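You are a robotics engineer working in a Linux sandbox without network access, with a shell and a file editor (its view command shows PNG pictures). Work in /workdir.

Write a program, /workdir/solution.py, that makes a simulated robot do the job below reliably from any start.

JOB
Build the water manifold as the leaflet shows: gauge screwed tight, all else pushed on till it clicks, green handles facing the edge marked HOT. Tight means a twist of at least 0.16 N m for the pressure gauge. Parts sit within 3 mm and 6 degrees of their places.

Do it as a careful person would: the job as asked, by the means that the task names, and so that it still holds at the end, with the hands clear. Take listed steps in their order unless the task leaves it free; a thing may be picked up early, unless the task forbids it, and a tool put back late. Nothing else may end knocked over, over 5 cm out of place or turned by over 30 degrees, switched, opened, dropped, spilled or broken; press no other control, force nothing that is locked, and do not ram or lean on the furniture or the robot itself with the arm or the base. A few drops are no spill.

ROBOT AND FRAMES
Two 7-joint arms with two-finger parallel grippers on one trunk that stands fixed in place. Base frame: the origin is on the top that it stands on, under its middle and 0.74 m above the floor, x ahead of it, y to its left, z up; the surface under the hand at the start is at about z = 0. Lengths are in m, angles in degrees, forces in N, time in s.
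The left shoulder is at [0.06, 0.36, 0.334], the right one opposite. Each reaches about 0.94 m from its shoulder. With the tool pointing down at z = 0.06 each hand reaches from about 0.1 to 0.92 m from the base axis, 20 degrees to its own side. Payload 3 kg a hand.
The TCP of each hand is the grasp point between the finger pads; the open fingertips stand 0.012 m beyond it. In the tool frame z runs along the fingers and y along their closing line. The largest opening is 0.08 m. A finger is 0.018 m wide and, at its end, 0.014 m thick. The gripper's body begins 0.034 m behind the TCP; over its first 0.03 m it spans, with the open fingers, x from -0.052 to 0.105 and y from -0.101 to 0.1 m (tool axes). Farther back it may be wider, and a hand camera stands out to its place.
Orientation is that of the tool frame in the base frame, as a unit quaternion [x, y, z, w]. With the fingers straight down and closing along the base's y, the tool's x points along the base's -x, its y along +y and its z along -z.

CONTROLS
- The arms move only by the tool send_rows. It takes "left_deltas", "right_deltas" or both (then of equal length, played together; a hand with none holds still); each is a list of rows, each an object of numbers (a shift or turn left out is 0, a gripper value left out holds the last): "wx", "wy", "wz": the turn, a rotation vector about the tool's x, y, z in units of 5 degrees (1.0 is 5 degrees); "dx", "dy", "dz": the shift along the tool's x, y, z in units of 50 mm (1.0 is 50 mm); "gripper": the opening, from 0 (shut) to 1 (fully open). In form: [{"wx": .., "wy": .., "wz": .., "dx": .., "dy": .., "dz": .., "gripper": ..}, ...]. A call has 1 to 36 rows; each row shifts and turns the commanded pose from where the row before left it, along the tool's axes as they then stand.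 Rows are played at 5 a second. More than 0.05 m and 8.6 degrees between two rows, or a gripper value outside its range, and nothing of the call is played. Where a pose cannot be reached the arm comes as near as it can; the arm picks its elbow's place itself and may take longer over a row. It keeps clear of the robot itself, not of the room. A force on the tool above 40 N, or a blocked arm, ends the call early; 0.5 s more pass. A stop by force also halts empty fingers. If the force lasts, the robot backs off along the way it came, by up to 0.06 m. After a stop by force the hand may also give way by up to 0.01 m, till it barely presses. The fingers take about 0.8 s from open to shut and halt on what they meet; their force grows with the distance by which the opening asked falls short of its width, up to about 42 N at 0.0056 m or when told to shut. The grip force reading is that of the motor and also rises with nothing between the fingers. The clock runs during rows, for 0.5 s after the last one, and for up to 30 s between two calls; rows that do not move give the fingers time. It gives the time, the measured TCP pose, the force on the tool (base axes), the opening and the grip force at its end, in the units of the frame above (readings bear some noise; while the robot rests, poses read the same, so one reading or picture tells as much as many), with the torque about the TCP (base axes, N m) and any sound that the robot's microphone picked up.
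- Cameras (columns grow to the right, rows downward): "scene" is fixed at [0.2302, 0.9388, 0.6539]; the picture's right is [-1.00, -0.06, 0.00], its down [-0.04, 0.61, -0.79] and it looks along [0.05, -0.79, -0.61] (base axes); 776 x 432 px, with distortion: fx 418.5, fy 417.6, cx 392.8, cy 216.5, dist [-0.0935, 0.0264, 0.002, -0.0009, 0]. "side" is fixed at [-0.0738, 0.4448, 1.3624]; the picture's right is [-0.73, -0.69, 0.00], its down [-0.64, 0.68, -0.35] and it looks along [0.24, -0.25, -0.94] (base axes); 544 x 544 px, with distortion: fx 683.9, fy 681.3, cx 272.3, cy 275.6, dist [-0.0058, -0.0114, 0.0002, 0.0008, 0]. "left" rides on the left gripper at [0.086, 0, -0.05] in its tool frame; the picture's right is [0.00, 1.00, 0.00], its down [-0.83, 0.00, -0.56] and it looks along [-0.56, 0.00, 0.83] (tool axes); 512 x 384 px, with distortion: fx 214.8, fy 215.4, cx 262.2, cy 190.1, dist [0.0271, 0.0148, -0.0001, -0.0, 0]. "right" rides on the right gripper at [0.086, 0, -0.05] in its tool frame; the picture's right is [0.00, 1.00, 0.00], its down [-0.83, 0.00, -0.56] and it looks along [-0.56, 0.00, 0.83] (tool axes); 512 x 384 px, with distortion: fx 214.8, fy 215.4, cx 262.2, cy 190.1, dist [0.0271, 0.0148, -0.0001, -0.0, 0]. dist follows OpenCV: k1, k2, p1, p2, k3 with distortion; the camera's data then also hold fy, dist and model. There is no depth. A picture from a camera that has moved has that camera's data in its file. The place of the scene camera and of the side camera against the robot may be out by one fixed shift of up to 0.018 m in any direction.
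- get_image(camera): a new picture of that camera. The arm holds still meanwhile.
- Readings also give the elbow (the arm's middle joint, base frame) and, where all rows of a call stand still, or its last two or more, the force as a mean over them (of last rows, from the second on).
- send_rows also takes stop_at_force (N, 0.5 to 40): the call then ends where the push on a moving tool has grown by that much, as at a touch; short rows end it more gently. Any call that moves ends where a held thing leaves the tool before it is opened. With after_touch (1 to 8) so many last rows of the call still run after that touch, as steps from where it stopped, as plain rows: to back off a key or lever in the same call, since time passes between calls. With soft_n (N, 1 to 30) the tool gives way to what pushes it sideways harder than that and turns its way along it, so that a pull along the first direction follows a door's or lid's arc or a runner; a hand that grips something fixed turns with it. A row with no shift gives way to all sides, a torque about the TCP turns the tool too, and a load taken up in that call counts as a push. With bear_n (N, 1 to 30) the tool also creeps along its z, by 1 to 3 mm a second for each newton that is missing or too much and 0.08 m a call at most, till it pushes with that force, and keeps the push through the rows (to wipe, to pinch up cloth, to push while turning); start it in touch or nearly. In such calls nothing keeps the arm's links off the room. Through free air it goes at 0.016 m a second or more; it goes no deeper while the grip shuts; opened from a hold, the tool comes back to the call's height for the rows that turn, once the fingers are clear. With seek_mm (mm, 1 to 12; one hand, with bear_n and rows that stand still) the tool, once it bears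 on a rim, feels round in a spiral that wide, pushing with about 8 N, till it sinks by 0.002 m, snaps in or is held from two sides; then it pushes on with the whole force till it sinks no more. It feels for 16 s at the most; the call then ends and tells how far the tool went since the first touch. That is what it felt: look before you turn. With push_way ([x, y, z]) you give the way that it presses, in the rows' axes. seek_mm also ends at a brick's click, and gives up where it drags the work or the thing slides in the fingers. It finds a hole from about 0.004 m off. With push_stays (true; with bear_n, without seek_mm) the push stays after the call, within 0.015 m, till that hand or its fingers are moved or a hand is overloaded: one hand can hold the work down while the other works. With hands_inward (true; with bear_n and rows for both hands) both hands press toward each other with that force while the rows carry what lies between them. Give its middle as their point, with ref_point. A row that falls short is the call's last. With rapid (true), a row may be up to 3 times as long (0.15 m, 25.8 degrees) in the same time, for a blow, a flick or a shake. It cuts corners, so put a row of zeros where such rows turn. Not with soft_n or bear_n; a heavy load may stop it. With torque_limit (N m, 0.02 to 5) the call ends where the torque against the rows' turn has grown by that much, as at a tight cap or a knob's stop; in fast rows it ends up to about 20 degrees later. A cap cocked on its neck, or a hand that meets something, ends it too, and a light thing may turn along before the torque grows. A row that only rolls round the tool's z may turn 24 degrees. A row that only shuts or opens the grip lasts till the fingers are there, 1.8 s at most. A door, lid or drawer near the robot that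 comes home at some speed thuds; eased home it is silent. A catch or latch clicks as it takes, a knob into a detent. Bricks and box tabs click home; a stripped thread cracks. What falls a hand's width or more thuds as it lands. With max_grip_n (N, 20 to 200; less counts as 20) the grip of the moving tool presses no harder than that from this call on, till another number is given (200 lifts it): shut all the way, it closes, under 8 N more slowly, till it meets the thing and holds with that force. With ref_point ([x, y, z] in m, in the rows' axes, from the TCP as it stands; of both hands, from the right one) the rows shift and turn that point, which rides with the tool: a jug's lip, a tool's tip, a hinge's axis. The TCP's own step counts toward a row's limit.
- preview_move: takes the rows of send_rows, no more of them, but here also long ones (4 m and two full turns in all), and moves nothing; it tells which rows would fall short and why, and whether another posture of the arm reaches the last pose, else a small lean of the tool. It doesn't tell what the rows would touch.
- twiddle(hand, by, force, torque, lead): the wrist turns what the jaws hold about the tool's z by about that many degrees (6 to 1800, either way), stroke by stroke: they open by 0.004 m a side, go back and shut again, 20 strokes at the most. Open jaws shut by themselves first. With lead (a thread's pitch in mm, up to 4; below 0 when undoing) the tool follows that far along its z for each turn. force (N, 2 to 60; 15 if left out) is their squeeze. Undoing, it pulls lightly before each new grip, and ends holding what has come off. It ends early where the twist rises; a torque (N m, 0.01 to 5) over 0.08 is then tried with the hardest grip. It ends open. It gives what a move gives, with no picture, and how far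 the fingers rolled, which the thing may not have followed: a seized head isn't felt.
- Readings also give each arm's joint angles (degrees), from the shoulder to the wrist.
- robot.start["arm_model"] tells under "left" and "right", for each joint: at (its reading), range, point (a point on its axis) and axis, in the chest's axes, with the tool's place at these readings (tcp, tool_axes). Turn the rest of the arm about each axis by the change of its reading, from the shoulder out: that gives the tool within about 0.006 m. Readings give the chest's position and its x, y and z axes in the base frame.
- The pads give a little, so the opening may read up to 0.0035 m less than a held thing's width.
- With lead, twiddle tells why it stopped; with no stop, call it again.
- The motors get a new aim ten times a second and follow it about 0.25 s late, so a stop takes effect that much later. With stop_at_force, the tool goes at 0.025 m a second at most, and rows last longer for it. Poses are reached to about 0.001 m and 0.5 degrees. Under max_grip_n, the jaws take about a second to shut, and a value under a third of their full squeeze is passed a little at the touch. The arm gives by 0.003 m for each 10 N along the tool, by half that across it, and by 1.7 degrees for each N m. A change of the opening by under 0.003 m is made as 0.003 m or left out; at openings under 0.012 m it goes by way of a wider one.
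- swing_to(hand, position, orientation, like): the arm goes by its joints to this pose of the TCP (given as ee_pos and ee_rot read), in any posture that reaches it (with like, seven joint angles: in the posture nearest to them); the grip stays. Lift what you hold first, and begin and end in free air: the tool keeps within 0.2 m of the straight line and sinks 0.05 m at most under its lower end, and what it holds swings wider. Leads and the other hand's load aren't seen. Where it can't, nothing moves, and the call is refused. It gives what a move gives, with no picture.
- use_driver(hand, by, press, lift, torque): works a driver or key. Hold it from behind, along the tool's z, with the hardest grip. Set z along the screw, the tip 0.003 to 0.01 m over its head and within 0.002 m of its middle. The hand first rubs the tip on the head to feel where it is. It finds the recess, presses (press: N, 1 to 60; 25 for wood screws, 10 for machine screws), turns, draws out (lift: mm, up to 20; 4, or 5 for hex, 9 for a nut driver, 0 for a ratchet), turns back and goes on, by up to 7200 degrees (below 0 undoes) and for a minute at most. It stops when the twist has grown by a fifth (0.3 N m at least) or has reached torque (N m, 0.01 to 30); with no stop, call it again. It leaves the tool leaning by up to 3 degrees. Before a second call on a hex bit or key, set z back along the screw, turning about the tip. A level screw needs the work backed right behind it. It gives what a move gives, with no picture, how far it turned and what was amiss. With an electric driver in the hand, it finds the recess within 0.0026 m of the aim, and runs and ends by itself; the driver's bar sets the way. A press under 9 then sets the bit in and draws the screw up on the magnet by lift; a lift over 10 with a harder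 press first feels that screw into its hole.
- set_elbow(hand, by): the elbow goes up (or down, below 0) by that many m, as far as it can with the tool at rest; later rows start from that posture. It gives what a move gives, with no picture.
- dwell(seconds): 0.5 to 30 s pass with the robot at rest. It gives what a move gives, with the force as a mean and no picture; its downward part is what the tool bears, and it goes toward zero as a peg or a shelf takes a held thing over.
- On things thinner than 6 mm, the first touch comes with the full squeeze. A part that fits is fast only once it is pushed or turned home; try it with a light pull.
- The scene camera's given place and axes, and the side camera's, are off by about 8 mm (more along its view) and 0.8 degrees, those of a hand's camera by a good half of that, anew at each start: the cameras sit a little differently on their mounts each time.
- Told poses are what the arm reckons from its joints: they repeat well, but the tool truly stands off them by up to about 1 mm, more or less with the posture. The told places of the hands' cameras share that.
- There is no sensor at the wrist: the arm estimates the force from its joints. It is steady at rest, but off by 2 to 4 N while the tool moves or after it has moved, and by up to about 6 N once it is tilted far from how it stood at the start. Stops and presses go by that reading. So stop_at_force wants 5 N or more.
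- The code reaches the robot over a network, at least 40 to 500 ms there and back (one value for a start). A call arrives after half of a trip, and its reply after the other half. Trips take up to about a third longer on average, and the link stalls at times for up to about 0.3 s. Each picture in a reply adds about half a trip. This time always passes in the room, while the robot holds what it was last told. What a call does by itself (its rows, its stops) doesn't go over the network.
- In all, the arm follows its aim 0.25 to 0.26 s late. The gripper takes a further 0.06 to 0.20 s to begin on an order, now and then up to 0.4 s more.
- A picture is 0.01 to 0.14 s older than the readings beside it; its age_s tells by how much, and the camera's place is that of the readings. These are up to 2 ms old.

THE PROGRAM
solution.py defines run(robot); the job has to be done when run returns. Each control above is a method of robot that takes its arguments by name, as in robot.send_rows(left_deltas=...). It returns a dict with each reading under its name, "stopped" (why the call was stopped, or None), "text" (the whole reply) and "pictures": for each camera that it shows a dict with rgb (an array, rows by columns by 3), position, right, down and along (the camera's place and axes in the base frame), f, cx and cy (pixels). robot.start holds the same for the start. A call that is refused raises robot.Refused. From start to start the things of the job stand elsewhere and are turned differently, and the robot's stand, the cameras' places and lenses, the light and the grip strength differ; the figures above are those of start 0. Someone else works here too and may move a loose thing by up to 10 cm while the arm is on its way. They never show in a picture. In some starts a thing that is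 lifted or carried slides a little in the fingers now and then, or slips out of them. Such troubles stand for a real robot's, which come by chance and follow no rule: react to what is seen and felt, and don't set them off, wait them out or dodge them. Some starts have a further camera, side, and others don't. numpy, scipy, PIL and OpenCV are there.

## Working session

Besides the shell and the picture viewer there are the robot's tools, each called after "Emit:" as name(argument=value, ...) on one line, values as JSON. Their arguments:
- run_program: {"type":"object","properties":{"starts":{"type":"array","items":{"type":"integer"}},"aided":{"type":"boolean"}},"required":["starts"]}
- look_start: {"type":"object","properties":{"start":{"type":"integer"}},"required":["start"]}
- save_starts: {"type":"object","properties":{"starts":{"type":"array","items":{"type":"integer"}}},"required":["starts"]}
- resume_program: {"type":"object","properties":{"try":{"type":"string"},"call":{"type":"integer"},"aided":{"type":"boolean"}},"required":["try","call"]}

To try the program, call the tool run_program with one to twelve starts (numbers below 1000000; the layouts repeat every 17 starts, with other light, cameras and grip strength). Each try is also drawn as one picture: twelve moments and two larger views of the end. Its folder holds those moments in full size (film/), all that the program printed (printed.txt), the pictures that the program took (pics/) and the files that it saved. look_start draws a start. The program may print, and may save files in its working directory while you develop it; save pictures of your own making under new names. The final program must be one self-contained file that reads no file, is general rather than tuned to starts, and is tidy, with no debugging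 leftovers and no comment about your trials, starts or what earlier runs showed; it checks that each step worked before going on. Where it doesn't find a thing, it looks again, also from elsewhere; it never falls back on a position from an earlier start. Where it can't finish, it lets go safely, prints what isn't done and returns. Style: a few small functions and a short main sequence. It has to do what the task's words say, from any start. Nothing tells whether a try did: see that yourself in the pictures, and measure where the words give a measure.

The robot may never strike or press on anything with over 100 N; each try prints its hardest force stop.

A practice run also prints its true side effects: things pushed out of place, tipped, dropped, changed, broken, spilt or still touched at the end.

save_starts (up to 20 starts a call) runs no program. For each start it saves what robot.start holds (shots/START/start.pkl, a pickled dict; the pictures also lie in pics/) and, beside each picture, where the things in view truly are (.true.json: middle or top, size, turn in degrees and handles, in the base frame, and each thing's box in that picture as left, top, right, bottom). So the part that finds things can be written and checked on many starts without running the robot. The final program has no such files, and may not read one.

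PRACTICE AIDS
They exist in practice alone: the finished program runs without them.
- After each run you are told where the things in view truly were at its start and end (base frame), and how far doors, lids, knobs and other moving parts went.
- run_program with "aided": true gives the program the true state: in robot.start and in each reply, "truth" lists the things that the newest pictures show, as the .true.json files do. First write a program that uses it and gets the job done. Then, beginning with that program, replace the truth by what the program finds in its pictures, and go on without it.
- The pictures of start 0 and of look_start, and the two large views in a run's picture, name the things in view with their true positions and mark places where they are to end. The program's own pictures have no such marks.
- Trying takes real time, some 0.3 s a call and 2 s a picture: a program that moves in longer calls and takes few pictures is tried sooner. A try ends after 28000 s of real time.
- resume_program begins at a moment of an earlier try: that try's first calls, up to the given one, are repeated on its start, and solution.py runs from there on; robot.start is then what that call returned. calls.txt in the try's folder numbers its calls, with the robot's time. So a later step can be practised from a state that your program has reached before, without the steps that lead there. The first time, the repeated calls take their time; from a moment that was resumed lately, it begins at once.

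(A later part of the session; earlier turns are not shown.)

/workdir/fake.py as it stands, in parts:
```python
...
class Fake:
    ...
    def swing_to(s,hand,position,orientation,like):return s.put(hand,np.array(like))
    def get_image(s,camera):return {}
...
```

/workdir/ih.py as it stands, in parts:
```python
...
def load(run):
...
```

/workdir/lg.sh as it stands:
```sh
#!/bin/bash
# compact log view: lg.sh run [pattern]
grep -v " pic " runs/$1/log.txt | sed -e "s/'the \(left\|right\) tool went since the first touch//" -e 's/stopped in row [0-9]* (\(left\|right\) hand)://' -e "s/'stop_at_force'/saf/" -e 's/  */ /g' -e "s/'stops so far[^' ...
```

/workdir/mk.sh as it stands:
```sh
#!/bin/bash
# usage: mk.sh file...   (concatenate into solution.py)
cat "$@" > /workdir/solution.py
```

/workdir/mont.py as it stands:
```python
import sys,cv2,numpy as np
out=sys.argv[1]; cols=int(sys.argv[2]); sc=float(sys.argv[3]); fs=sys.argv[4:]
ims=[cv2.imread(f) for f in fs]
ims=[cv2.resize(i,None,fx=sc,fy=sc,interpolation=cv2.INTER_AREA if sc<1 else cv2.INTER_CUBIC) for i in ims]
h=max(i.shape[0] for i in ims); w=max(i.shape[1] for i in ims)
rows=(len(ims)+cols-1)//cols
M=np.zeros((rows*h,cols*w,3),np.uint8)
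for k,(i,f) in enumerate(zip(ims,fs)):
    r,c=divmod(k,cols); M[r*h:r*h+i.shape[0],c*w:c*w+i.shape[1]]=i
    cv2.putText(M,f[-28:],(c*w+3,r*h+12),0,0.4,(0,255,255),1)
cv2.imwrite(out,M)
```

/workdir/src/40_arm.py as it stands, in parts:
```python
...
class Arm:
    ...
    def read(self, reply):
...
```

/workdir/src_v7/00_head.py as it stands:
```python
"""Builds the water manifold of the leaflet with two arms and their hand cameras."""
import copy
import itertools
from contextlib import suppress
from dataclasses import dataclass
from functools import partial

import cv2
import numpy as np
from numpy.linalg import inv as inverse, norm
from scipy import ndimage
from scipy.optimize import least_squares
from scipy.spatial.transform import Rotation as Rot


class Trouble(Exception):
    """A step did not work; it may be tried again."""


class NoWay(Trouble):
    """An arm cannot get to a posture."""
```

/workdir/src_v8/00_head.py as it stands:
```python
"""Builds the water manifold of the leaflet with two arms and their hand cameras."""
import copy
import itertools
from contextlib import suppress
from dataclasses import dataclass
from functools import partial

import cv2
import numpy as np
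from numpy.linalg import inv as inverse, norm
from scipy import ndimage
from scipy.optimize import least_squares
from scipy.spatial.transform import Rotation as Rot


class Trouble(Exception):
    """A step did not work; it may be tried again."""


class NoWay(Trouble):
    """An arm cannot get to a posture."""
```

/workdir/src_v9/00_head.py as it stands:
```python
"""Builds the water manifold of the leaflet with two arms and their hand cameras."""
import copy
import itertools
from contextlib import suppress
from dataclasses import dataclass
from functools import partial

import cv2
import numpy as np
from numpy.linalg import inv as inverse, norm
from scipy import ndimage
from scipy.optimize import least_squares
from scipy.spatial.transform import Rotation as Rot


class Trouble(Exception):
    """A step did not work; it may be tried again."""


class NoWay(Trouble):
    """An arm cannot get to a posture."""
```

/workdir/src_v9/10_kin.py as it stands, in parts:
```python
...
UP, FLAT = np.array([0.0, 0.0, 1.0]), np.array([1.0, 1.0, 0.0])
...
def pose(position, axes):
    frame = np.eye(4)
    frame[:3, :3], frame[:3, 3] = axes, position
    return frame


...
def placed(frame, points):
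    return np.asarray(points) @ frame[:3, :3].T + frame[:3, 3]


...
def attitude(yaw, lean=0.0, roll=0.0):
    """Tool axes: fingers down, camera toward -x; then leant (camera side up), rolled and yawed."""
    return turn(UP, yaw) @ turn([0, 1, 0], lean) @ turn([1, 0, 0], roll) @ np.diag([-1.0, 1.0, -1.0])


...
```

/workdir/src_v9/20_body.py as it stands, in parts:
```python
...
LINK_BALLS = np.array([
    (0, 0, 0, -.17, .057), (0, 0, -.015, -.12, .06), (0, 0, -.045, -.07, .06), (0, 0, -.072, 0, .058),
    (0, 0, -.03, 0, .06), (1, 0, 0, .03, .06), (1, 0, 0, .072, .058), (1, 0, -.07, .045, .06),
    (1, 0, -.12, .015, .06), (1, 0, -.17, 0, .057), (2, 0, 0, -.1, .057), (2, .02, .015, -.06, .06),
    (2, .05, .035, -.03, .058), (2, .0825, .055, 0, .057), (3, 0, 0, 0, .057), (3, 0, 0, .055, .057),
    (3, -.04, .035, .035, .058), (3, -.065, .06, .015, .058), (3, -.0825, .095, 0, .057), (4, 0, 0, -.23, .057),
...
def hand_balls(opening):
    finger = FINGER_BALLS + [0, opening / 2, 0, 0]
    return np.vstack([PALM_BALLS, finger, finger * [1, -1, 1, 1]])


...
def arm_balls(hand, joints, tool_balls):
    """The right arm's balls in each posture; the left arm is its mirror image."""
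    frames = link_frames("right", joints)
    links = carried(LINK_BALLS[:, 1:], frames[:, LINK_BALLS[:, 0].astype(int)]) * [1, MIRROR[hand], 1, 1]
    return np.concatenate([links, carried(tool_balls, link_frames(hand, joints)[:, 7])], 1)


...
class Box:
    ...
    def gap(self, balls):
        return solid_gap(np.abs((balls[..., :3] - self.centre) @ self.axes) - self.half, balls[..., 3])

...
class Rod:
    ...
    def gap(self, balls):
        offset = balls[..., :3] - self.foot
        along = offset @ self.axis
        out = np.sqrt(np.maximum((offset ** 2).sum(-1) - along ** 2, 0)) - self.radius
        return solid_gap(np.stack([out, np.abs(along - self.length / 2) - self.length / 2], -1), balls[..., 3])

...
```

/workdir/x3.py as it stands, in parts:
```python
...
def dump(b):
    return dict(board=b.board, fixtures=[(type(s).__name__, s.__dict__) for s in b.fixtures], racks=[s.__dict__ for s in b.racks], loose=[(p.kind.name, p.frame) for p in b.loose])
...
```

View /workdir/v/m.png

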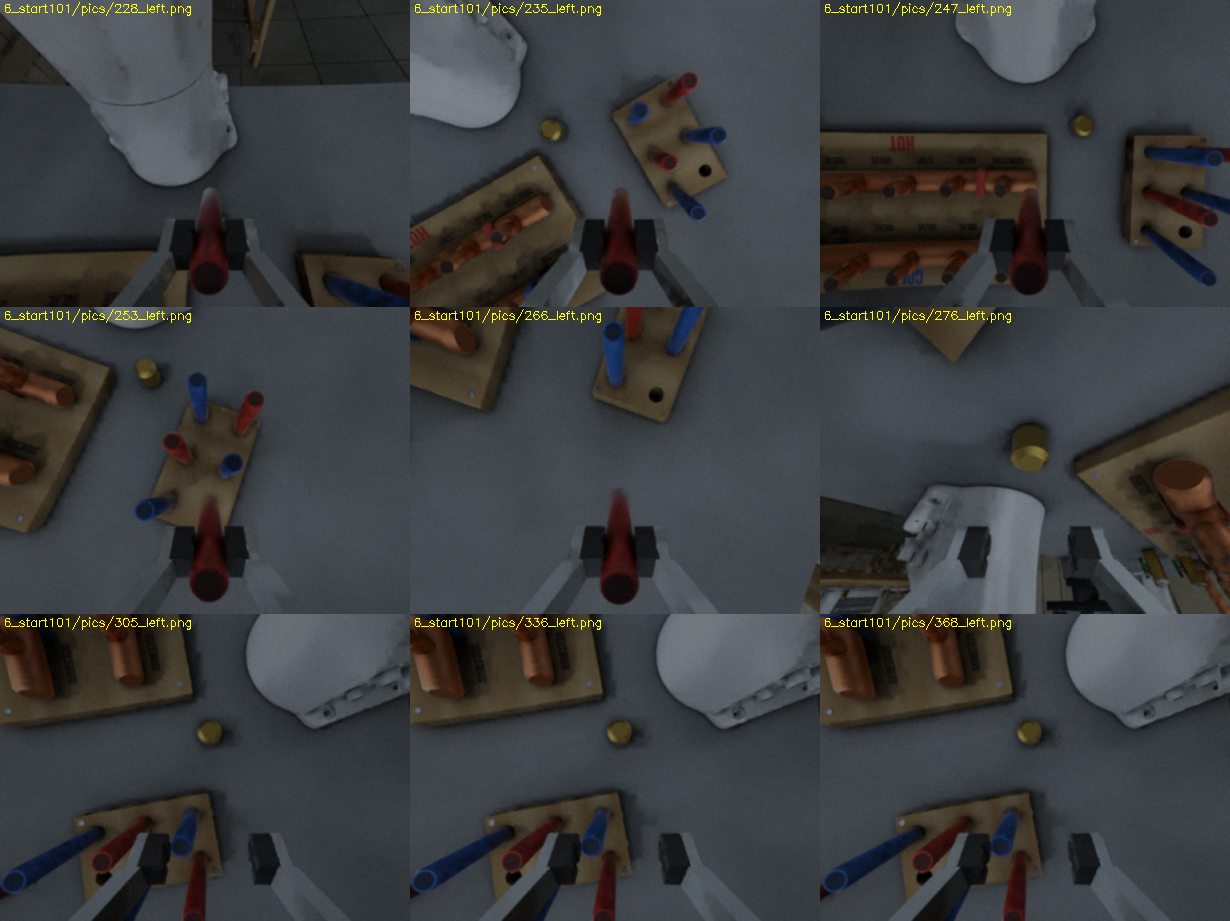

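```bash
cd /workdir && cp solution.py final_v9.py && ./mk.sh src/[0-9]*.py
```

```text
(no output)
```

Emit:
resume_program(try="036_start101", call=240, aided=true)

```text
start 101: the program ran to its end; ended at 542 s after 0 calls; force stops 0; side effects: none; picture: runs/037_start101/film.png
truly, at the start (base frame, m): copper hammer arrestor middle [0.235, -0.195, 0.053], turned -98.0 degrees; green-handled valve middle [0.166, -0.006, 0.03], turned -98.0 degrees; red pipe stub middle [0.23, 0.58, 0.05], turned -90.0 degrees; brass end stop middle [0.169, 0.353, 0.015], turned -99.0 degrees; green-handled valve middle [0.149, -0.087, 0.03], turned -96.0 degrees; red pipe stub middle [0.285, 0.53, 0.05], turned -90.0 degrees; green-handled valve middle [0.218, -0.074, 0.03], turned -109.0 degrees; red pipe stub middle [0.34, 0.58, 0.05], turned -90.0 degrees; brass end stop middle [0.275, 0.45, 0.015], turned -48.0 degrees; copper hammer arrestor middle [0.3, -0.195, 0.053], turned -98.0 degrees; green-handled valve middle [0.286, -0.083, 0.03], turned -114.0 degrees; blue pipe stub middle [0.23, 0.53, 0.05], turned -90.0 degrees; green-handled valve middle [0.404, -0.054, 0.03], turned -94.0 degrees; blue pipe stub middle [0.285, 0.58, 0.05], turned -90.0 degrees; green-handled valve middle [0.401, -0.118, 0.03], turned -73.0 degrees; blue pipe stub middle [0.34, 0.53, 0.05], turned -90.0 degrees
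truly, at the end (base frame, m): copper hammer arrestor middle [0.235, -0.195, 0.053], turned -98.0 degrees; green-handled valve middle [0.166, -0.006, 0.03], turned -98.0 degrees; red pipe stub middle [0.23, 0.58, 0.05], turned -90.0 degrees; brass end stop middle [0.194, 0.439, 0.015], turned -139.0 degrees; green-handled valve middle [0.149, -0.087, 0.03], turned -96.0 degrees; red pipe stub middle [0.285, 0.53, 0.05], turned -90.0 degrees; green-handled valve middle [0.218, -0.074, 0.03], turned -109.0 degrees; red pipe stub middle [0.457, 0.576, 0.05], turned -102.0 degrees; brass end stop middle [0.267, 0.045, 0.075], turned 177.0 degrees; copper hammer arrestor middle [0.3, -0.195, 0.053], turned -98.0 degrees; green-handled valve middle [0.286, -0.083, 0.03], turned -114.0 degrees; blue pipe stub middle [0.23, 0.53, 0.05], turned -90.0 degrees; green-handled valve middle [0.404, -0.054, 0.03], turned -94.0 degrees; blue pipe stub middle [0.285, 0.58, 0.05], turned -90.0 degrees; green-handled valve middle [0.401, -0.118, 0.03], turned -73.0 degrees; blue pipe stub middle [0.34, 0.53, 0.05], turned -90.0 degrees
CRASH , self) for hand in HANDS}
                       ~~~^^^^^^^^^^^^^^^^^^^
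  File "solution.py", line 813, in __init__
    self.lens_at = placed(inverse(self.tool), robot.start["pictures"][hand]["position"])
                                              ~~~~~~~~~~~~~~~~~~~~~~~^^^^^^
KeyError: 'right'
```

Emit:
run_program(starts=[101,118,135,117], aided=true)

```text
start 101: the program ran to its end; ended at 1283 s after 736 calls; force stops 0; side effects: none; picture: runs/038_start101/film.png
truly, at the start (base frame, m): copper hammer arrestor middle [0.235, -0.195, 0.053], turned -98.0 degrees; green-handled valve middle [0.166, -0.006, 0.03], turned -98.0 degrees; red pipe stub middle [0.23, 0.58, 0.05], turned -90.0 degrees; brass end stop middle [0.169, 0.353, 0.015], turned -99.0 degrees; green-handled valve middle [0.149, -0.087, 0.03], turned -96.0 degrees; red pipe stub middle [0.285, 0.53, 0.05], turned -90.0 degrees; green-handled valve middle [0.218, -0.074, 0.03], turned -109.0 degrees; red pipe stub middle [0.34, 0.58, 0.05], turned -90.0 degrees; brass end stop middle [0.275, 0.45, 0.015], turned -48.0 degrees; copper hammer arrestor middle [0.3, -0.195, 0.053], turned -98.0 degrees; green-handled valve middle [0.286, -0.083, 0.03], turned -114.0 degrees; blue pipe stub middle [0.23, 0.53, 0.05], turned -90.0 degrees; green-handled valve middle [0.404, -0.054, 0.03], turned -94.0 degrees; blue pipe stub middle [0.285, 0.58, 0.05], turned -90.0 degrees; green-handled valve middle [0.401, -0.118, 0.03], turned -73.0 degrees; blue pipe stub middle [0.34, 0.53, 0.05], turned -90.0 degrees
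truly, at the end (base frame, m): copper hammer arrestor middle [0.267, 0.335, 0.113], turned -113.0 degrees; green-handled valve middle [0.358, 0.219, 0.09], turned -89.0 degrees; red pipe stub middle [0.267, 0.103, 0.15], turned -135.0 degrees; brass end stop middle [0.267, 0.219, 0.075], turned 107.0 degrees; green-handled valve middle [0.261, 0.103, 0.09], turned -88.0 degrees; red pipe stub middle [0.267, 0.161, 0.15], turned -120.0 degrees; green-handled valve middle [0.261, 0.161, 0.09], turned -88.0 degrees; red pipe stub middle [0.267, 0.277, 0.15], turned -128.0 degrees; brass end stop middle [0.267, 0.045, 0.075], turned 177.0 degrees; copper hammer arrestor middle [0.363, 0.335, 0.113], turned -99.0 degrees; green-handled valve middle [0.261, 0.277, 0.09], turned -92.0 degrees; blue pipe stub middle [0.363, 0.161, 0.15], turned -135.0 degrees; green-handled valve middle [0.357, 0.161, 0.09], turned -88.0 degrees; blue pipe stub middle [0.364, 0.219, 0.15], turned -150.0 degrees; green-handled valve middle [0.358, 0.277, 0.09], turned -91.0 degrees; blue pipe stub middle [0.364, 0.277, 0.15], turned -120.0 degrees
Setback: the red stub does not go into its rack
Not done: nothing

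start 118: the program ran to its end; ended at 1471 s after 739 calls; force stops 0; side effects: none; picture: runs/038_start118/film.png
truly, at the start (base frame, m): copper hammer arrestor middle [0.235, -0.195, 0.053], turned -98.0 degrees; green-handled valve middle [0.166, -0.006, 0.03], turned -98.0 degrees; red pipe stub middle [0.23, 0.58, 0.05], turned -90.0 degrees; brass end stop middle [0.169, 0.353, 0.015], turned -99.0 degrees; green-handled valve middle [0.149, -0.087, 0.03], turned -96.0 degrees; red pipe stub middle [0.285, 0.53, 0.05], turned -90.0 degrees; green-handled valve middle [0.218, -0.074, 0.03], turned -109.0 degrees; red pipe stub middle [0.34, 0.58, 0.05], turned -90.0 degrees; brass end stop middle [0.275, 0.45, 0.015], turned -48.0 degrees; copper hammer arrestor middle [0.3, -0.195, 0.053], turned -98.0 degrees; green-handled valve middle [0.286, -0.083, 0.03], turned -114.0 degrees; blue pipe stub middle [0.23, 0.53, 0.05], turned -90.0 degrees; green-handled valve middle [0.404, -0.054, 0.03], turned -94.0 degrees; blue pipe stub middle [0.285, 0.58, 0.05], turned -90.0 degrees; green-handled valve middle [0.401, -0.118, 0.03], turned -73.0 degrees; blue pipe stub middle [0.34, 0.53, 0.05], turned -90.0 degrees
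truly, at the end (base frame, m): copper hammer arrestor middle [0.267, 0.335, 0.113], turned -113.0 degrees; green-handled valve middle [0.357, 0.219, 0.09], turned -89.0 degrees; red pipe stub middle [0.267, 0.103, 0.15], turned -135.0 degrees; brass end stop middle [0.267, 0.219, 0.075], turned -1.0 degrees; green-handled valve middle [0.261, 0.103, 0.09], turned -90.0 degrees; red pipe stub middle [0.268, 0.161, 0.15], turned -120.0 degrees; green-handled valve middle [0.261, 0.161, 0.09], turned -91.0 degrees; red pipe stub middle [0.267, 0.277, 0.15], turned -111.0 degrees; brass end stop middle [0.267, 0.045, 0.075], turned 177.0 degrees; copper hammer arrestor middle [0.363, 0.335, 0.113], turned -98.0 degrees; green-handled valve middle [0.261, 0.277, 0.09], turned -92.0 degrees; blue pipe stub middle [0.363, 0.219, 0.15], turned -165.0 degrees; green-handled valve middle [0.357, 0.161, 0.09], turned -90.0 degrees; blue pipe stub middle [0.363, 0.161, 0.15], turned 4.0 degrees; green-handled valve middle [0.357, 0.277, 0.09], turned -90.0 degrees; blue pipe stub middle [0.363, 0.278, 0.15], turned -150.0 degrees
Setback: the blue stub slipped out of the left hand
Not done: nothing

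start 135: the program ran to its end; ended at 1118 s after 685 calls; force stops 0; side effects: none; picture: runs/038_start135/film.png
truly, at the start (base frame, m): copper hammer arrestor middle [0.235, -0.195, 0.053], turned -98.0 degrees; green-handled valve middle [0.166, -0.006, 0.03], turned -98.0 degrees; red pipe stub middle [0.23, 0.58, 0.05], turned -90.0 degrees; brass end stop middle [0.169, 0.353, 0.015], turned -99.0 degrees; green-handled valve middle [0.149, -0.087, 0.03], turned -96.0 degrees; red pipe stub middle [0.285, 0.53, 0.05], turned -90.0 degrees; green-handled valve middle [0.218, -0.074, 0.03], turned -109.0 degrees; red pipe stub middle [0.34, 0.58, 0.05], turned -90.0 degrees; brass end stop middle [0.275, 0.45, 0.015], turned -48.0 degrees; copper hammer arrestor middle [0.3, -0.195, 0.053], turned -98.0 degrees; green-handled valve middle [0.286, -0.083, 0.03], turned -114.0 degrees; blue pipe stub middle [0.23, 0.53, 0.05], turned -90.0 degrees; green-handled valve middle [0.404, -0.054, 0.03], turned -94.0 degrees; blue pipe stub middle [0.285, 0.58, 0.05], turned -90.0 degrees; green-handled valve middle [0.401, -0.118, 0.03], turned -73.0 degrees; blue pipe stub middle [0.34, 0.53, 0.05], turned -90.0 degrees
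truly, at the end (base frame, m): copper hammer arrestor middle [0.267, 0.335, 0.113], turned -114.0 degrees; green-handled valve middle [0.357, 0.219, 0.09], turned -90.0 degrees; red pipe stub middle [0.267, 0.103, 0.15], turned -135.0 degrees; brass end stop middle [0.267, 0.219, 0.075], turned -14.0 degrees; green-handled valve middle [0.261, 0.277, 0.09], turned -91.0 degrees; red pipe stub middle [0.267, 0.161, 0.15], turned -120.0 degrees; green-handled valve middle [0.261, 0.103, 0.09], turned -89.0 degrees; red pipe stub middle [0.268, 0.277, 0.15], turned -132.0 degrees; brass end stop middle [0.267, 0.045, 0.075], turned 177.0 degrees; copper hammer arrestor middle [0.363, 0.335, 0.113], turned -98.0 degrees; green-handled valve middle [0.261, 0.161, 0.09], turned -92.0 degrees; blue pipe stub middle [0.363, 0.161, 0.15], turned -135.0 degrees; green-handled valve middle [0.357, 0.161, 0.09], turned -90.0 degrees; blue pipe stub middle [0.364, 0.219, 0.15], turned -151.0 degrees; green-handled valve middle [0.357, 0.277, 0.09], turned -89.0 degrees; blue pipe stub middle [0.364, 0.277, 0.15], turned -150.0 degrees
Not done: nothing

start 117: the program ran to its end; ended at 1179 s after 692 calls; force stops 0; side effects: none; picture: runs/038_start117/film.png
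truly, at the start (base frame, m): copper hammer arrestor middle [0.235, -0.195, 0.053], turned -98.0 degrees; green-handled valve middle [0.164, 0.002, 0.03], turned -85.0 degrees; red pipe stub middle [0.23, 0.58, 0.05], turned -90.0 degrees; brass end stop middle [0.17, 0.349, 0.015], turned -100.0 degrees; green-handled valve middle [0.223, -0.103, 0.03], turned -98.0 degrees; red pipe stub middle [0.285, 0.53, 0.05], turned -90.0 degrees; green-handled valve middle [0.265, -0.049, 0.03], turned -78.0 degrees; red pipe stub middle [0.34, 0.58, 0.05], turned -90.0 degrees; brass end stop middle [0.416, 0.477, 0.015], turned -66.0 degrees; copper hammer arrestor middle [0.3, -0.195, 0.053], turned -98.0 degrees; green-handled valve middle [0.172, -0.052, 0.03], turned -79.0 degrees; blue pipe stub middle [0.23, 0.53, 0.05], turned -90.0 degrees; green-handled valve middle [0.326, -0.072, 0.03], turned -95.0 degrees; blue pipe stub middle [0.285, 0.58, 0.05], turned -90.0 degrees; green-handled valve middle [0.369, -0.122, 0.03], turned -102.0 degrees; blue pipe stub middle [0.34, 0.53, 0.05], turned -90.0 degrees
truly, at the end (base frame, m): copper hammer arrestor middle [0.267, 0.335, 0.113], turned -114.0 degrees; green-handled valve middle [0.261, 0.277, 0.09], turned -90.0 degrees; red pipe stub middle [0.267, 0.104, 0.15], turned -135.0 degrees; brass end stop middle [0.267, 0.219, 0.075], turned -6.0 degrees; green-handled valve middle [0.261, 0.103, 0.09], turned -90.0 degrees; red pipe stub middle [0.267, 0.162, 0.15], turned -120.0 degrees; green-handled valve middle [0.357, 0.161, 0.09], turned -89.0 degrees; red pipe stub middle [0.267, 0.277, 0.15], turned -131.0 degrees; brass end stop middle [0.363, 0.103, 0.075], turned -36.0 degrees; copper hammer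 arrestor middle [0.363, 0.335, 0.113], turned -98.0 degrees; green-handled valve middle [0.261, 0.162, 0.09], turned -94.0 degrees; blue pipe stub middle [0.363, 0.162, 0.15], turned -135.0 degrees; green-handled valve middle [0.357, 0.219, 0.09], turned -90.0 degrees; blue pipe stub middle [0.363, 0.219, 0.15], turned -150.0 degrees; green-handled valve middle [0.357, 0.277, 0.09], turned -92.0 degrees; blue pipe stub middle [0.363, 0.277, 0.15], turned -151.0 degrees
Not done: nothing
```

```bash
cd /workdir; ./lg.sh 038_start101 . 220 | awk '/stick/{f=1} f' | head -75
```

```text
## stick left red stub
134 send l g0.40 t361 [266.8 45.8 131.1] F [0.1 0.3 0.3] w 0.0318 0.1 
## hover red stub 0.296 [0.34 0.581 0. ] | est [343.9 582.8 0. ] 90.0 true ipe stub [340. 580. 50.] -90.0 0
139 send l t368 [344.1 582.9 139.6] F [-1.2 -2.4 1.1] w 0.0318 0.0 
140 send l {saf: 12} t370 [343.9 582.2 85.5] F [ 0.4 -3. 2.7] w 0.0318 0.0 
141 send l g0.00 t372 [343.9 582.2 85.6] F [ 0.5 -2.8 2.8] w 0.015 43.6 
142 send l {saf: 12} t374 [343.4 582.5 139.8] F [ 0.4 -1.1 0.5] w 0.015 44.0 
## TREE 14
## shift red stub 8.5 0.0 0.396
## load red stub SLID TRUE [-0.9 2.1 2. ] tilt 27
## shift red stub 0.5 0.0 0.396
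## load red stub TRUE [ 2.2 -1.9 8.6] tilt 25
155 send l {saf: 12} t393 [177.2 292.9 89.9] F [ 0.6 1.3 -1.5] w 0.015 43.7 
156 send l {saf: 12} t396 [194.2 322.9 88.7] F [ 0.8 0.1 -1.4] w 0.015 43.9 
157 send l t397 [192.5 319.5 88.8] F [ 0.4 0.6 -2. ] w 0.015 43.8 
158 send l {saf: 24} t399 [192.4 319.8 139.2] F [ 1.5 1.3 -2.6] w 0.015 43.9 
## followed [0.183 0.38 0. ] 0.507 | est [175.8 378.4 0. ] 90.0 true end stop [177. 378. 15.] -82.0 0
## TREE 0
## shift red stub -0.5 0.0 0.34
## load red stub TRUE [ 0.7 -0.3 8.9] tilt 10
174 send l {saf: 12} t426 [191.3 347.2 96.9] F [ 1.5 -0.5 0.9] w 0.0147 44.2 
175 send l {saf: 12} t429 [200.2 380.7 96.9] F [ 0.2 -0.8 -0.6] w 0.0147 43.7 
176 send l t430 [199.2 377.3 96.6] F [2.2 0.6 0. ] w 0.0147 44.1 
177 send l {saf: 24} t432 [199.2 376.6 147.4] F [ 2.4 0.4 -1.9] w 0.0147 44.5 
## followed [0.184 0.407 0. ] 0.461 | est [179.5 407.9 0. ] 90.0 true end stop [181. 407. 15.] -76.0 0
## shift red stub -0.5 0.0 0.417
## load red stub TRUE [-0. 0.2 9.4] tilt 10
186 send l {saf: 12} t452 [207.8 388.9 97.1] F [ 1.2 -0.5 1.7] w 0.0147 43.3 
187 send l {saf: 12} t455 [199.1 422.6 97. ] F [ 0.5 -1.6 1.1] w 0.0147 43.9 
188 send l t456 [200.8 418.5 96.8] F [-0.6 -0.7 1.6] w 0.0147 44.0 
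189 send l {saf: 24} t458 [200.4 418.5 146.6] F [0.9 1.9 0.2] w 0.0147 44.3 
## followed [0.172 0.437 0. ] 0.426 | est [167.6 435.7 0. ] 90.0 true end stop [169. 435. 15.] -69.0 0
## TREE 1
## shift red stub -2.5 -10.5 0.386
## load red stub SLID TRUE [1.1 0.1 9.6] tilt 10
## TREE 8
## shift red stub 0.5 0.0 0.411
## load red stub TRUE [-4.5 1.2 9.7] tilt 25
208 send l {saf: 12} t492 [188.6 402.7 93. ] F [ 0.2 1.3 -1.1] w 0.0147 44.3 
209 send l {saf: 12} t495 [197.8 437.1 92.8] F [ 0.1 -2.4 -0.9] w 0.0147 44.1 
210 send l t496 [197.1 432.2 92.7] F [1. 0.4 1.5] w 0.0147 44.2 
211 send l {saf: 24} t499 [196.4 433. 143. ] F [ 1.5 1. -2.1] w 0.0147 43.8 
## followed [0.175 0.465 0. ] 0.436 | est [182.3 454. 0. ] 90.0 true end stop [183. 454. 15.] -88.0 0
## shift red stub 1.5 0.0 0.469
## load red stub TRUE [-8.2 -3. 7.8] tilt 5
## put down [0.344 0.583 0. ] 0.012
225 send l {saf: 12} t518 [343.6 582.5 122.1] F [0.9 0.1 0.5] w 0.0147 43.7 
226 send l {saf: 6} t520 [344. 582.8 106.1] F [ 0.1 -0.5 3.2] w 0.0147 43.8 [' FORCE']
227 send l {'bear_n': 8, 'seek_mm': 4} t538 [342.6 581.6 105.4] F [ 5. -1.2 10.3] w 0.0145 43.8 [: [-0.0012, -0.0011, -0.0005]']
## TROUBLE the red stub does not go into its rack 
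228 send l {saf: 24} t540 [340.7 581.5 152.5] F [ 0.2 0.1 -1.1] w 0.0147 43.6 
## shift red stub 0.5 0.0 0.514
## load red stub TRUE [-6.8 -2.4 7.8] tilt 4
## put down [0.466 0.58 0. ] 0.012
233 send l {saf: 12} t549 [465.4 580.3 101.4] F [ 0.3 -0.9 2.1] w 0.0147 43.7 
234 send l {saf: 6} t552 [466. 580.7 84. ] F [0.7 0.9 2.1] w 0.0147 43.8 [' FORCE']
235 send l g0.40 t553 [466. 580.7 84. ] F [0.7 0.9 1.5] w 0.0318 0.1 
236 send l {saf: 24} t556 [464.8 580.3 153.3] F [ 1.7 -0.5 -0.5] w 0.0318 0.1 
## followed [0.466 0.58 0. ] 0.39 | est [458.1 578.6 0. ] 90.0 true ipe stub [456. 577. 50.] -98.0 0
238 send l g0.52 t558 [464.7 580.2 154. ] F [ 1.8 -0.4 0.1] w 0.0418 0.1 
## TREE 105
## OFF left [-58. 0. 29. 148. 128. 6. 7.] [ 15. -0. -15. -0. 0. -0. -0.]
## hover end stop 0.446 [0.182 0.454 0. ] | est [182.4 454.5 0. ] 90.0 true end stop [183. 454. 15.] -88.0 0
246 send l t571 [182.3 455. 86.4] F [2.5 0.1 0.7] w 0.0418 0.0 
247 send l {saf: 12} t575 [182.1 454.9 16.5] F [ 1.2 -1.2 3. ] w 0.0418 0.1 
248 send l g0.00 t576 [182. 454.8 16.5] F [ 1.3 -1.2 3. ] w 0.026 44.0 
249 send l {saf: 12} t580 [182.4 454.7 86.2] F [-1.4 -0.4 -1. ] w 0.026 44.2 
## fit left end stop on hot port 3
## TREE 1
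## shift end stop 0.5 0.0 0.597
## load end stop TRUE [-0.3 -0. -0. ] tilt 0
257 send l {saf: 12} t590 [267.2 219.9 99.8] F [-0.7 -1.1 0.1] w 0.026 44.6 
258 send l t591 [267.2 220.1 95.8] F [-0.5 0.9 -0.8] w 0.026 44.1 
259 send l t592 [267.2 219.7 90.8] F [-0.1 -0.7 -0.7] w 0.026 44.0 
260 send l t594 [267.3 219.7 86.4] F [-0.7 0.2 1.3] w 0.026 44.2 
```

```bash
cd /workdir && python - <<'EOF'
import json,glob
from scipy.spatial.transform import Rotation as R
import numpy as np
for n in (276,305,336,368):
    d=json.load(open(f'runs/036_start101/pics/{n}_left.json')); print(n,{k:v for k,v in d.items() if k in('position','right','down','along')})
EOF
./lg.sh 038_start117 'handle|correct|fit left valve|fit right valve' 200
```

```text
276 {'position': [0.2553, 0.5144, 0.1126], 'right': [0.7636, -0.6456, 0.0033], 'down': [-0.4231, -0.4966, 0.7579], 'along': [-0.4877, -0.5801, -0.6524]}
305 {'position': [0.2015, 0.484, 0.2284], 'right': [-0.9847, 0.1743, 0.0003], 'down': [0.1743, 0.9846, -0.0146], 'along': [-0.0029, -0.0143, -0.9999]}
336 {'position': [0.2013, 0.4835, 0.2287], 'right': [-0.9851, 0.1723, 0.0025], 'down': [0.1721, 0.985, -0.0124], 'along': [-0.0045, -0.0119, -0.9999]}
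368 {'position': [0.2007, 0.4839, 0.2288], 'right': [-0.9847, 0.1748, -0.002], 'down': [0.1748, 0.9845, -0.0135], 'along': [-0.0003, -0.0137, -0.9999]}
## fit right valve on cold port 2
## handle 2.819 | est [363.8 277.4 60. ] 267.1 true ed valve [357. 277. 90.] -91.0 1
## fit right valve on cold port 3
## handle 1.233 | est [364.9 219.4 60. ] 268.7 true ed valve [358. 219. 90.] -91.0 1
## fit right valve on cold port 4
## handle 0.529 | est [364.5 161.3 60. ] -89.5 true ed valve [358. 161. 91.] -89.0 1
## fit right valve on hot port 2
## handle 1.89 | est [269.2 278.5 60. ] -88.1 true ed valve [262. 277. 90.] -90.0 2
## fit right valve on hot port 4
## handle 2.975 | est [268.5 161.6 60. ] 267.0 true ed valve [262. 162. 90.] -94.0 1
## fit left valve on hot port 5
## handle 0.358 | est [266.9 104. 60. ] -89.7 true ed valve [262. 103. 91.] -90.0 1
```

```bash
cd /workdir && cat > solution.py <<'EOF'
def run(robot):
    print("\n".join(l for l in robot.start["text"].split("\n") if not l.startswith(("right","chest"))))
EOF
P=runs/036_start101/pics; python mont.py v/m.png 2 1 $P/276_left.png $P/311_left.png $P/343_left.png $P/376_left.png; grep -n -B3 -A1 'hover red stub' runs/038_start101/log.txt | head
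```

```text
86-## stick left red stub
87-134 send l  g0.40 t361 [266.8  45.8 131.1] F [0.1 0.3 0.3] w 0.0318 0.1 
88-138 pic 24 left
89:## hover red stub 0.296 [0.34  0.581 0.   ] | est [343.9 582.8   0. ] 90.0 true ipe stub [340. 580.  50.] -90.0 0
90-139 send l   t368 [344.1 582.9 139.6] F [-1.2 -2.4  1.1] w 0.0318 0.0 
--
468-627 send l {'stop_at_force': 24}  t1136 [362.4 161.3 235.8] F [-0.5  0.5 -1.7] w 0.032 0.2 
469-628 send l  g0.40 t1139 [362.4 161.2 235.7] F [-0.6  0.5 -1.6] w 0.032 0.0 
470-631 pic 74 left
471:## hover red stub 0.323 [0.458 0.579 0.   ] | est [458.7 578.5   0. ] 90.0 true ipe stub [456. 577.  50.] -98.0 0
```

Emit:
resume_program(try="036_start101", call=246)

```text
start 101: the program ran to its end; ended at 552 s after 0 calls; force stops 0; side effects: manifold hot valve3 pipe is still touched; picture: runs/039_start101/film.png
truly, at the start (base frame, m): copper hammer arrestor middle [0.235, -0.195, 0.053], turned -98.0 degrees; green-handled valve middle [0.166, -0.006, 0.03], turned -98.0 degrees; red pipe stub middle [0.23, 0.58, 0.05], turned -90.0 degrees; brass end stop middle [0.169, 0.353, 0.015], turned -99.0 degrees; green-handled valve middle [0.149, -0.087, 0.03], turned -96.0 degrees; red pipe stub middle [0.285, 0.53, 0.05], turned -90.0 degrees; green-handled valve middle [0.218, -0.074, 0.03], turned -109.0 degrees; red pipe stub middle [0.34, 0.58, 0.05], turned -90.0 degrees; brass end stop middle [0.275, 0.45, 0.015], turned -48.0 degrees; copper hammer arrestor middle [0.3, -0.195, 0.053], turned -98.0 degrees; green-handled valve middle [0.286, -0.083, 0.03], turned -114.0 degrees; blue pipe stub middle [0.23, 0.53, 0.05], turned -90.0 degrees; green-handled valve middle [0.404, -0.054, 0.03], turned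 -94.0 degrees; blue pipe stub middle [0.285, 0.58, 0.05], turned -90.0 degrees; green-handled valve middle [0.401, -0.118, 0.03], turned -73.0 degrees; blue pipe stub middle [0.34, 0.53, 0.05], turned -90.0 degrees
truly, at the end (base frame, m): copper hammer arrestor middle [0.235, -0.195, 0.053], turned -98.0 degrees; green-handled valve middle [0.166, -0.006, 0.03], turned -98.0 degrees; red pipe stub middle [0.23, 0.58, 0.05], turned -90.0 degrees; green-handled valve middle [0.149, -0.087, 0.03], turned -96.0 degrees; red pipe stub middle [0.285, 0.53, 0.05], turned -90.0 degrees; green-handled valve middle [0.218, -0.074, 0.03], turned -109.0 degrees; red pipe stub middle [0.457, 0.576, 0.05], turned -102.0 degrees; brass end stop middle [0.267, 0.045, 0.075], turned 177.0 degrees; copper hammer arrestor middle [0.3, -0.195, 0.053], turned -98.0 degrees; green-handled valve middle [0.286, -0.083, 0.03], turned -114.0 degrees; green-handled valve middle [0.404, -0.054, 0.03], turned -94.0 degrees; blue pipe stub middle [0.285, 0.58, 0.05], turned -90.0 degrees; green-handled valve middle [0.401, -0.118, 0.03], turned -73.0 degrees; blue pipe stub middle [0.34, 0.53, 0.05], turned -90.0 degrees; brass end stop middle [0.363, 0.103, 0.075], turned -1.0 degrees; pressure gauge middle [0.363, 0.045, 0.091], turned -130.0 degrees
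time_s: 551.9
left_ee_pos: [0.1932, 0.4406, 0.0628]
left_ee_rot: [0.9, 0.418, -0.115, 0.056]
left_force: [0.2, -0.5, 2.1]
left_wrist_torque: [0.16, -0.12, -0.1]
left_width: 0.042
left_grip_force: 0.0
left_joint angles: [-11.4, 18.2, -34.2, 160.1, -149.2, -22.6, -26.1]
left_elbow: [0.211, 0.4381, 0.6131]
left joints allow a turn about the tool's z of: [60.0, -30.0]
stopped in row 2 (left hand): the force on the tool changed by as much as was asked; the commanded pose now lies on the row's line, as far along as the tool got
```

Emit:
resume_program(try="036_start101", call=279)

```text
start 101: the program ran to its end; ended at 642 s after 0 calls; force stops 0; side effects: manifold hot valve3 pipe is still touched; picture: runs/040_start101/film.png
truly, at the start (base frame, m): copper hammer arrestor middle [0.235, -0.195, 0.053], turned -98.0 degrees; green-handled valve middle [0.166, -0.006, 0.03], turned -98.0 degrees; red pipe stub middle [0.23, 0.58, 0.05], turned -90.0 degrees; brass end stop middle [0.169, 0.353, 0.015], turned -99.0 degrees; green-handled valve middle [0.149, -0.087, 0.03], turned -96.0 degrees; red pipe stub middle [0.285, 0.53, 0.05], turned -90.0 degrees; green-handled valve middle [0.218, -0.074, 0.03], turned -109.0 degrees; red pipe stub middle [0.34, 0.58, 0.05], turned -90.0 degrees; brass end stop middle [0.275, 0.45, 0.015], turned -48.0 degrees; copper hammer arrestor middle [0.3, -0.195, 0.053], turned -98.0 degrees; green-handled valve middle [0.286, -0.083, 0.03], turned -114.0 degrees; blue pipe stub middle [0.23, 0.53, 0.05], turned -90.0 degrees; green-handled valve middle [0.404, -0.054, 0.03], turned -94.0 degrees; blue pipe stub middle [0.285, 0.58, 0.05], turned -90.0 degrees; green-handled valve middle [0.401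, -0.118, 0.03], turned -73.0 degrees; blue pipe stub middle [0.34, 0.53, 0.05], turned -90.0 degrees
truly, at the end (base frame, m): copper hammer arrestor middle [0.235, -0.195, 0.053], turned -98.0 degrees; green-handled valve middle [0.166, -0.006, 0.03], turned -98.0 degrees; red pipe stub middle [0.23, 0.58, 0.05], turned -90.0 degrees; brass end stop middle [0.194, 0.439, 0.015], turned -139.0 degrees; green-handled valve middle [0.149, -0.087, 0.03], turned -96.0 degrees; red pipe stub middle [0.285, 0.53, 0.05], turned -90.0 degrees; green-handled valve middle [0.218, -0.074, 0.03], turned -109.0 degrees; red pipe stub middle [0.457, 0.576, 0.05], turned -102.0 degrees; brass end stop middle [0.267, 0.045, 0.075], turned 177.0 degrees; copper hammer arrestor middle [0.3, -0.195, 0.053], turned -98.0 degrees; green-handled valve middle [0.286, -0.083, 0.03], turned -114.0 degrees; blue pipe stub middle [0.23, 0.53, 0.05], turned -90.0 degrees; green-handled valve middle [0.404, -0.054, 0.03], turned -94.0 degrees; blue pipe stub middle [0.285, 0.58, 0.05], turned -90.0 degrees; green-handled valve middle [0.401, -0.118, 0.03], turned -73.0 degrees; blue pipe stub middle [0.34, 0.53, 0.05], turned -90.0 degrees
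time_s: 642.0
left_ee_pos: [0.1932, 0.4406, 0.063]
left_ee_rot: [0.898, 0.42, -0.117, 0.055]
left_force: [-1.2, -1.7, 2.7]
left_wrist_torque: [0.26, -0.21, -0.07]
left_width: 0.042
left_grip_force: 0.0
left_joint angles: [-12.0, 18.0, -33.2, 159.9, -150.3, -22.5, -24.3]
left_elbow: [0.211, 0.4381, 0.6131]
left joints allow a turn about the tool's z of: [60.0, -30.0]
stopped in row 2 (left hand): the force on the tool changed by as much as was asked; the commanded pose now lies on the row's line, as far along as the tool got
```

View /workdir/v/m.png

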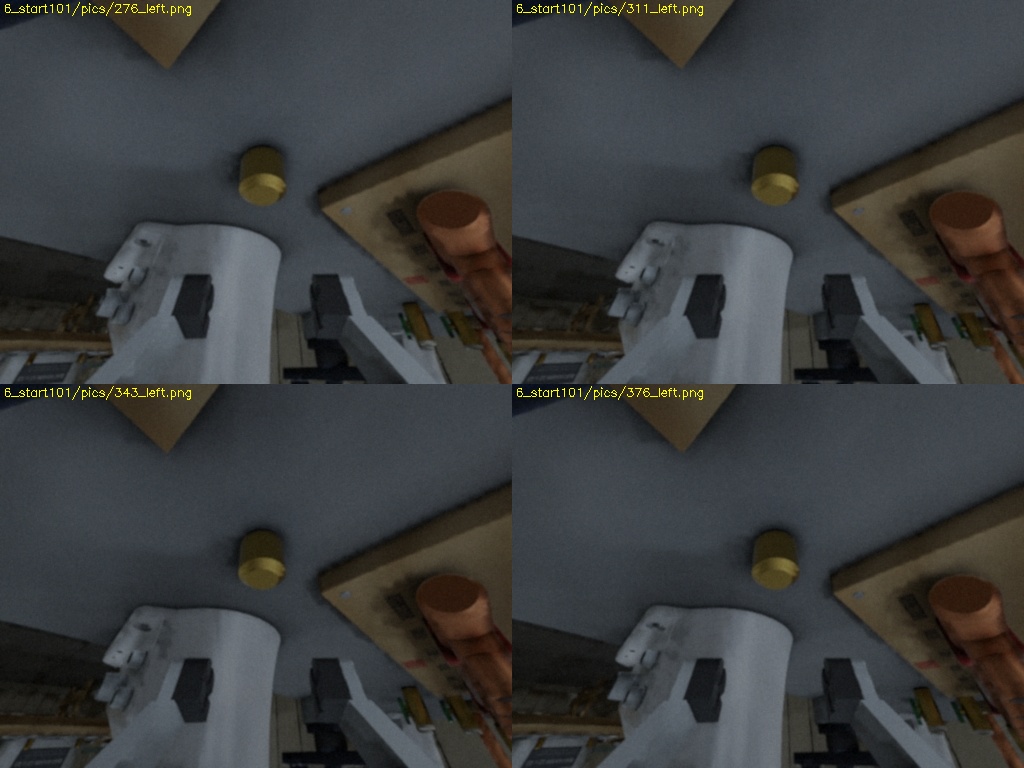

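```bash
cd /workdir && cp final_v9.py solution.py && python - <<'EOF'
from solution import *
np.set_printoptions(suppress=True,precision=4)
T=pose([0.1932,0.4406,0.063],Rot.from_quat([0.9,0.418,-0.115,0.056]).as_matrix())
j=np.array([-11.4, 18.2, -34.2, 160.1, -149.2, -22.6, -26.1])
balls=arm_balls("left",j[None],hand_balls(0.042))
for n,p in (("red1",(0.23,0.58)),("red2",(0.285,0.53)),("blue",(0.23,0.53)),("blue",(0.285,0.58)),("blue",(0.34,0.53))):
    rod=Rod(np.array([*p,0.0]),UP,0.008,0.1)
    g=np.array([rod.gap(balls[:,k:k+1])[0] for k in range(balls.shape[1])])
    print(n,placed(inverse(T),[*p,0.1]),g.min(),g.argmin(),len(LINK_BALLS), "at z=.016:", rod.gap(balls-[0,0,0.047,0]))
EOF
cp runs/039_start101/film.png v/a.png; ls runs/039_start101/film runs/039_start101/pics
```

```text
red1 [ 0.1166 -0.0616 -0.0691] 0.04077870427354528 97 30 at z=.016: [0.0408]
red2 [ 0.114   0.0127 -0.0681] 0.002170074944021879 97 30 at z=.016: [0.0022]
blue [ 0.0796 -0.0293 -0.0593] 0.002610658284065464 97 30 at z=.016: [0.0026]
blue [ 0.1509 -0.0195 -0.0779] 0.040583753054873495 97 30 at z=.016: [0.0406]
blue [ 0.1483  0.0548 -0.0769] 0.055267367219529476 97 30 at z=.016: [0.0553]
runs/039_start101/film:
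00_540s.png
01_540s.png
02_540s.png
03_540s.png
04_540s.png
05_540s.png
06_552s.png
07_552s.png
08_552s.png
09_552s.png
10_552s.png
11_552s.pngls: cannot access 'runs/039_start101/pics': No such file or directory
```

```bash
cd /workdir && cat src/00_head.py src/10_kin.py > solution.py && cat >> solution.py <<'EOF'

import pickle
def run(robot):
    out=[]
    cam=np.array(robot.start["pictures"]["scene"]["position"]); along=np.array(robot.start["pictures"]["scene"]["along"])
    robot.swing_to(hand="left",position=[0.35,0.6,0.42],orientation=Rot.from_matrix(attitude(0)).as_quat().tolist())
    for yaw,lean,roll in ((0,0,-37),(0,0,0),(-90,0,0),(-90,-35,0),(-90,35,0),(-90,70,0),(-45,0,0)):
        axes=attitude(yaw,lean,roll)
        p=cam+0.3*along-axes@[0.088,0,-0.06]
        try:
            robot.swing_to(hand="left",position=p.tolist(),orientation=Rot.from_matrix(axes).as_quat().tolist())
        except robot.Refused as e:
            print(yaw,lean,roll,str(e)[:80]); continue
        r=robot.get_image(camera="scene")
        out.append((r["left_ee_pos"],r["left_ee_rot"],r["pictures"]["scene"]))
    pickle.dump(out,open("cam.pkl","wb"))
EOF
```

```text
(no output)
```

Emit:
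run_program(starts=[0], aided=true)

```text
start 0: the program crashed; ended at 4 s after 3 calls; force stops 0; side effects: none; picture: runs/041_start0/film.png
truly, at the start (base frame, m): copper hammer arrestor middle [0.235, -0.195, 0.053], turned -98.0 degrees; green-handled valve middle [0.144, -0.061, 0.03], turned -78.0 degrees; red pipe stub middle [0.23, 0.58, 0.05], turned -90.0 degrees; brass end stop middle [0.167, 0.455, 0.015], turned -112.0 degrees; green-handled valve middle [0.167, -0.128, 0.03], turned -65.0 degrees; red pipe stub middle [0.285, 0.53, 0.05], turned -90.0 degrees; green-handled valve middle [0.234, -0.092, 0.03], turned -103.0 degrees; red pipe stub middle [0.34, 0.58, 0.05], turned -90.0 degrees; brass end stop middle [0.266, 0.434, 0.015], turned -106.0 degrees; copper hammer arrestor middle [0.3, -0.195, 0.053], turned -98.0 degrees; green-handled valve middle [0.294, -0.106, 0.03], turned -69.0 degrees; blue pipe stub middle [0.23, 0.53, 0.05], turned -90.0 degrees; green-handled valve middle [0.302, -0.047, 0.03], turned -84.0 degrees; blue pipe stub middle [0.285, 0.58, 0.05], turned -90.0 degrees; green-handled valve middle [0.368, -0.067, 0.03], turned -73.0 degrees; blue pipe stub middle [0.34, 0.53, 0.05], turned -90.0 degrees
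truly, at the end (base frame, m): copper hammer arrestor middle [0.235, -0.195, 0.053], turned -98.0 degrees; green-handled valve middle [0.144, -0.061, 0.03], turned -78.0 degrees; red pipe stub middle [0.23, 0.58, 0.05], turned -90.0 degrees; brass end stop middle [0.167, 0.455, 0.015], turned -112.0 degrees; green-handled valve middle [0.167, -0.128, 0.03], turned -65.0 degrees; red pipe stub middle [0.285, 0.53, 0.05], turned -90.0 degrees; green-handled valve middle [0.234, -0.092, 0.03], turned -103.0 degrees; red pipe stub middle [0.34, 0.58, 0.05], turned -90.0 degrees; brass end stop middle [0.266, 0.434, 0.015], turned -106.0 degrees; copper hammer arrestor middle [0.3, -0.195, 0.053], turned -98.0 degrees; green-handled valve middle [0.294, -0.106, 0.03], turned -69.0 degrees; blue pipe stub middle [0.23, 0.53, 0.05], turned -90.0 degrees; green-handled valve middle [0.302, -0.047, 0.03], turned -84.0 degrees; blue pipe stub middle [0.285, 0.58, 0.05], turned -90.0 degrees; green-handled valve middle [0.368, -0.067, 0.03], turned -73.0 degrees; blue pipe stub middle [0.34, 0.53, 0.05], turned -90.0 degrees
Traceback (most recent call last):
  File "solution.py", line 143, in run
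    out.append((r["left_ee_pos"],r["left_ee_rot"],r["pictures"]["scene"]))
                ~^^^^^^^^^^^^^^^
KeyError: 'left_ee_pos'
```

```bash
cd /workdir && python - <<'EOF'
s=open('solution.py').read()
s=s.replace('''            robot.swing_to(hand="left",position=p''','''            q=robot.swing_to(hand="left",position=p''').replace('r["left_ee_pos"],r["left_ee_rot"]','q["left_ee_pos"],q["left_ee_rot"]')
open('solution.py','w').write(s)
EOF
```

```text
(no output)
```

Emit:
run_program(starts=[0], aided=true)

```text
start 0: the program ran to its end; ended at 18 s after 15 calls; force stops 0; side effects: none; picture: runs/042_start0/film.png
truly, at the start (base frame, m): copper hammer arrestor middle [0.235, -0.195, 0.053], turned -98.0 degrees; green-handled valve middle [0.144, -0.061, 0.03], turned -78.0 degrees; red pipe stub middle [0.23, 0.58, 0.05], turned -90.0 degrees; brass end stop middle [0.167, 0.455, 0.015], turned -112.0 degrees; green-handled valve middle [0.167, -0.128, 0.03], turned -65.0 degrees; red pipe stub middle [0.285, 0.53, 0.05], turned -90.0 degrees; green-handled valve middle [0.234, -0.092, 0.03], turned -103.0 degrees; red pipe stub middle [0.34, 0.58, 0.05], turned -90.0 degrees; brass end stop middle [0.266, 0.434, 0.015], turned -106.0 degrees; copper hammer arrestor middle [0.3, -0.195, 0.053], turned -98.0 degrees; green-handled valve middle [0.294, -0.106, 0.03], turned -69.0 degrees; blue pipe stub middle [0.23, 0.53, 0.05], turned -90.0 degrees; green-handled valve middle [0.302, -0.047, 0.03], turned -84.0 degrees; blue pipe stub middle [0.285, 0.58, 0.05], turned -90.0 degrees; green-handled valve middle [0.368, -0.067, 0.03], turned -73.0 degrees; blue pipe stub middle [0.34, 0.53, 0.05], turned -90.0 degrees
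truly, at the end (base frame, m): copper hammer arrestor middle [0.235, -0.195, 0.053], turned -98.0 degrees; green-handled valve middle [0.144, -0.061, 0.03], turned -78.0 degrees; red pipe stub middle [0.23, 0.58, 0.05], turned -90.0 degrees; brass end stop middle [0.167, 0.455, 0.015], turned -112.0 degrees; green-handled valve middle [0.167, -0.128, 0.03], turned -65.0 degrees; red pipe stub middle [0.285, 0.53, 0.05], turned -90.0 degrees; green-handled valve middle [0.234, -0.092, 0.03], turned -103.0 degrees; red pipe stub middle [0.34, 0.58, 0.05], turned -90.0 degrees; brass end stop middle [0.266, 0.434, 0.015], turned -106.0 degrees; copper hammer arrestor middle [0.3, -0.195, 0.053], turned -98.0 degrees; green-handled valve middle [0.294, -0.106, 0.03], turned -69.0 degrees; blue pipe stub middle [0.23, 0.53, 0.05], turned -90.0 degrees; green-handled valve middle [0.302, -0.047, 0.03], turned -84.0 degrees; blue pipe stub middle [0.285, 0.58, 0.05], turned -90.0 degrees; green-handled valve middle [0.368, -0.067, 0.03], turned -73.0 degrees; blue pipe stub middle [0.34, 0.53, 0.05], turned -90.0 degrees
```

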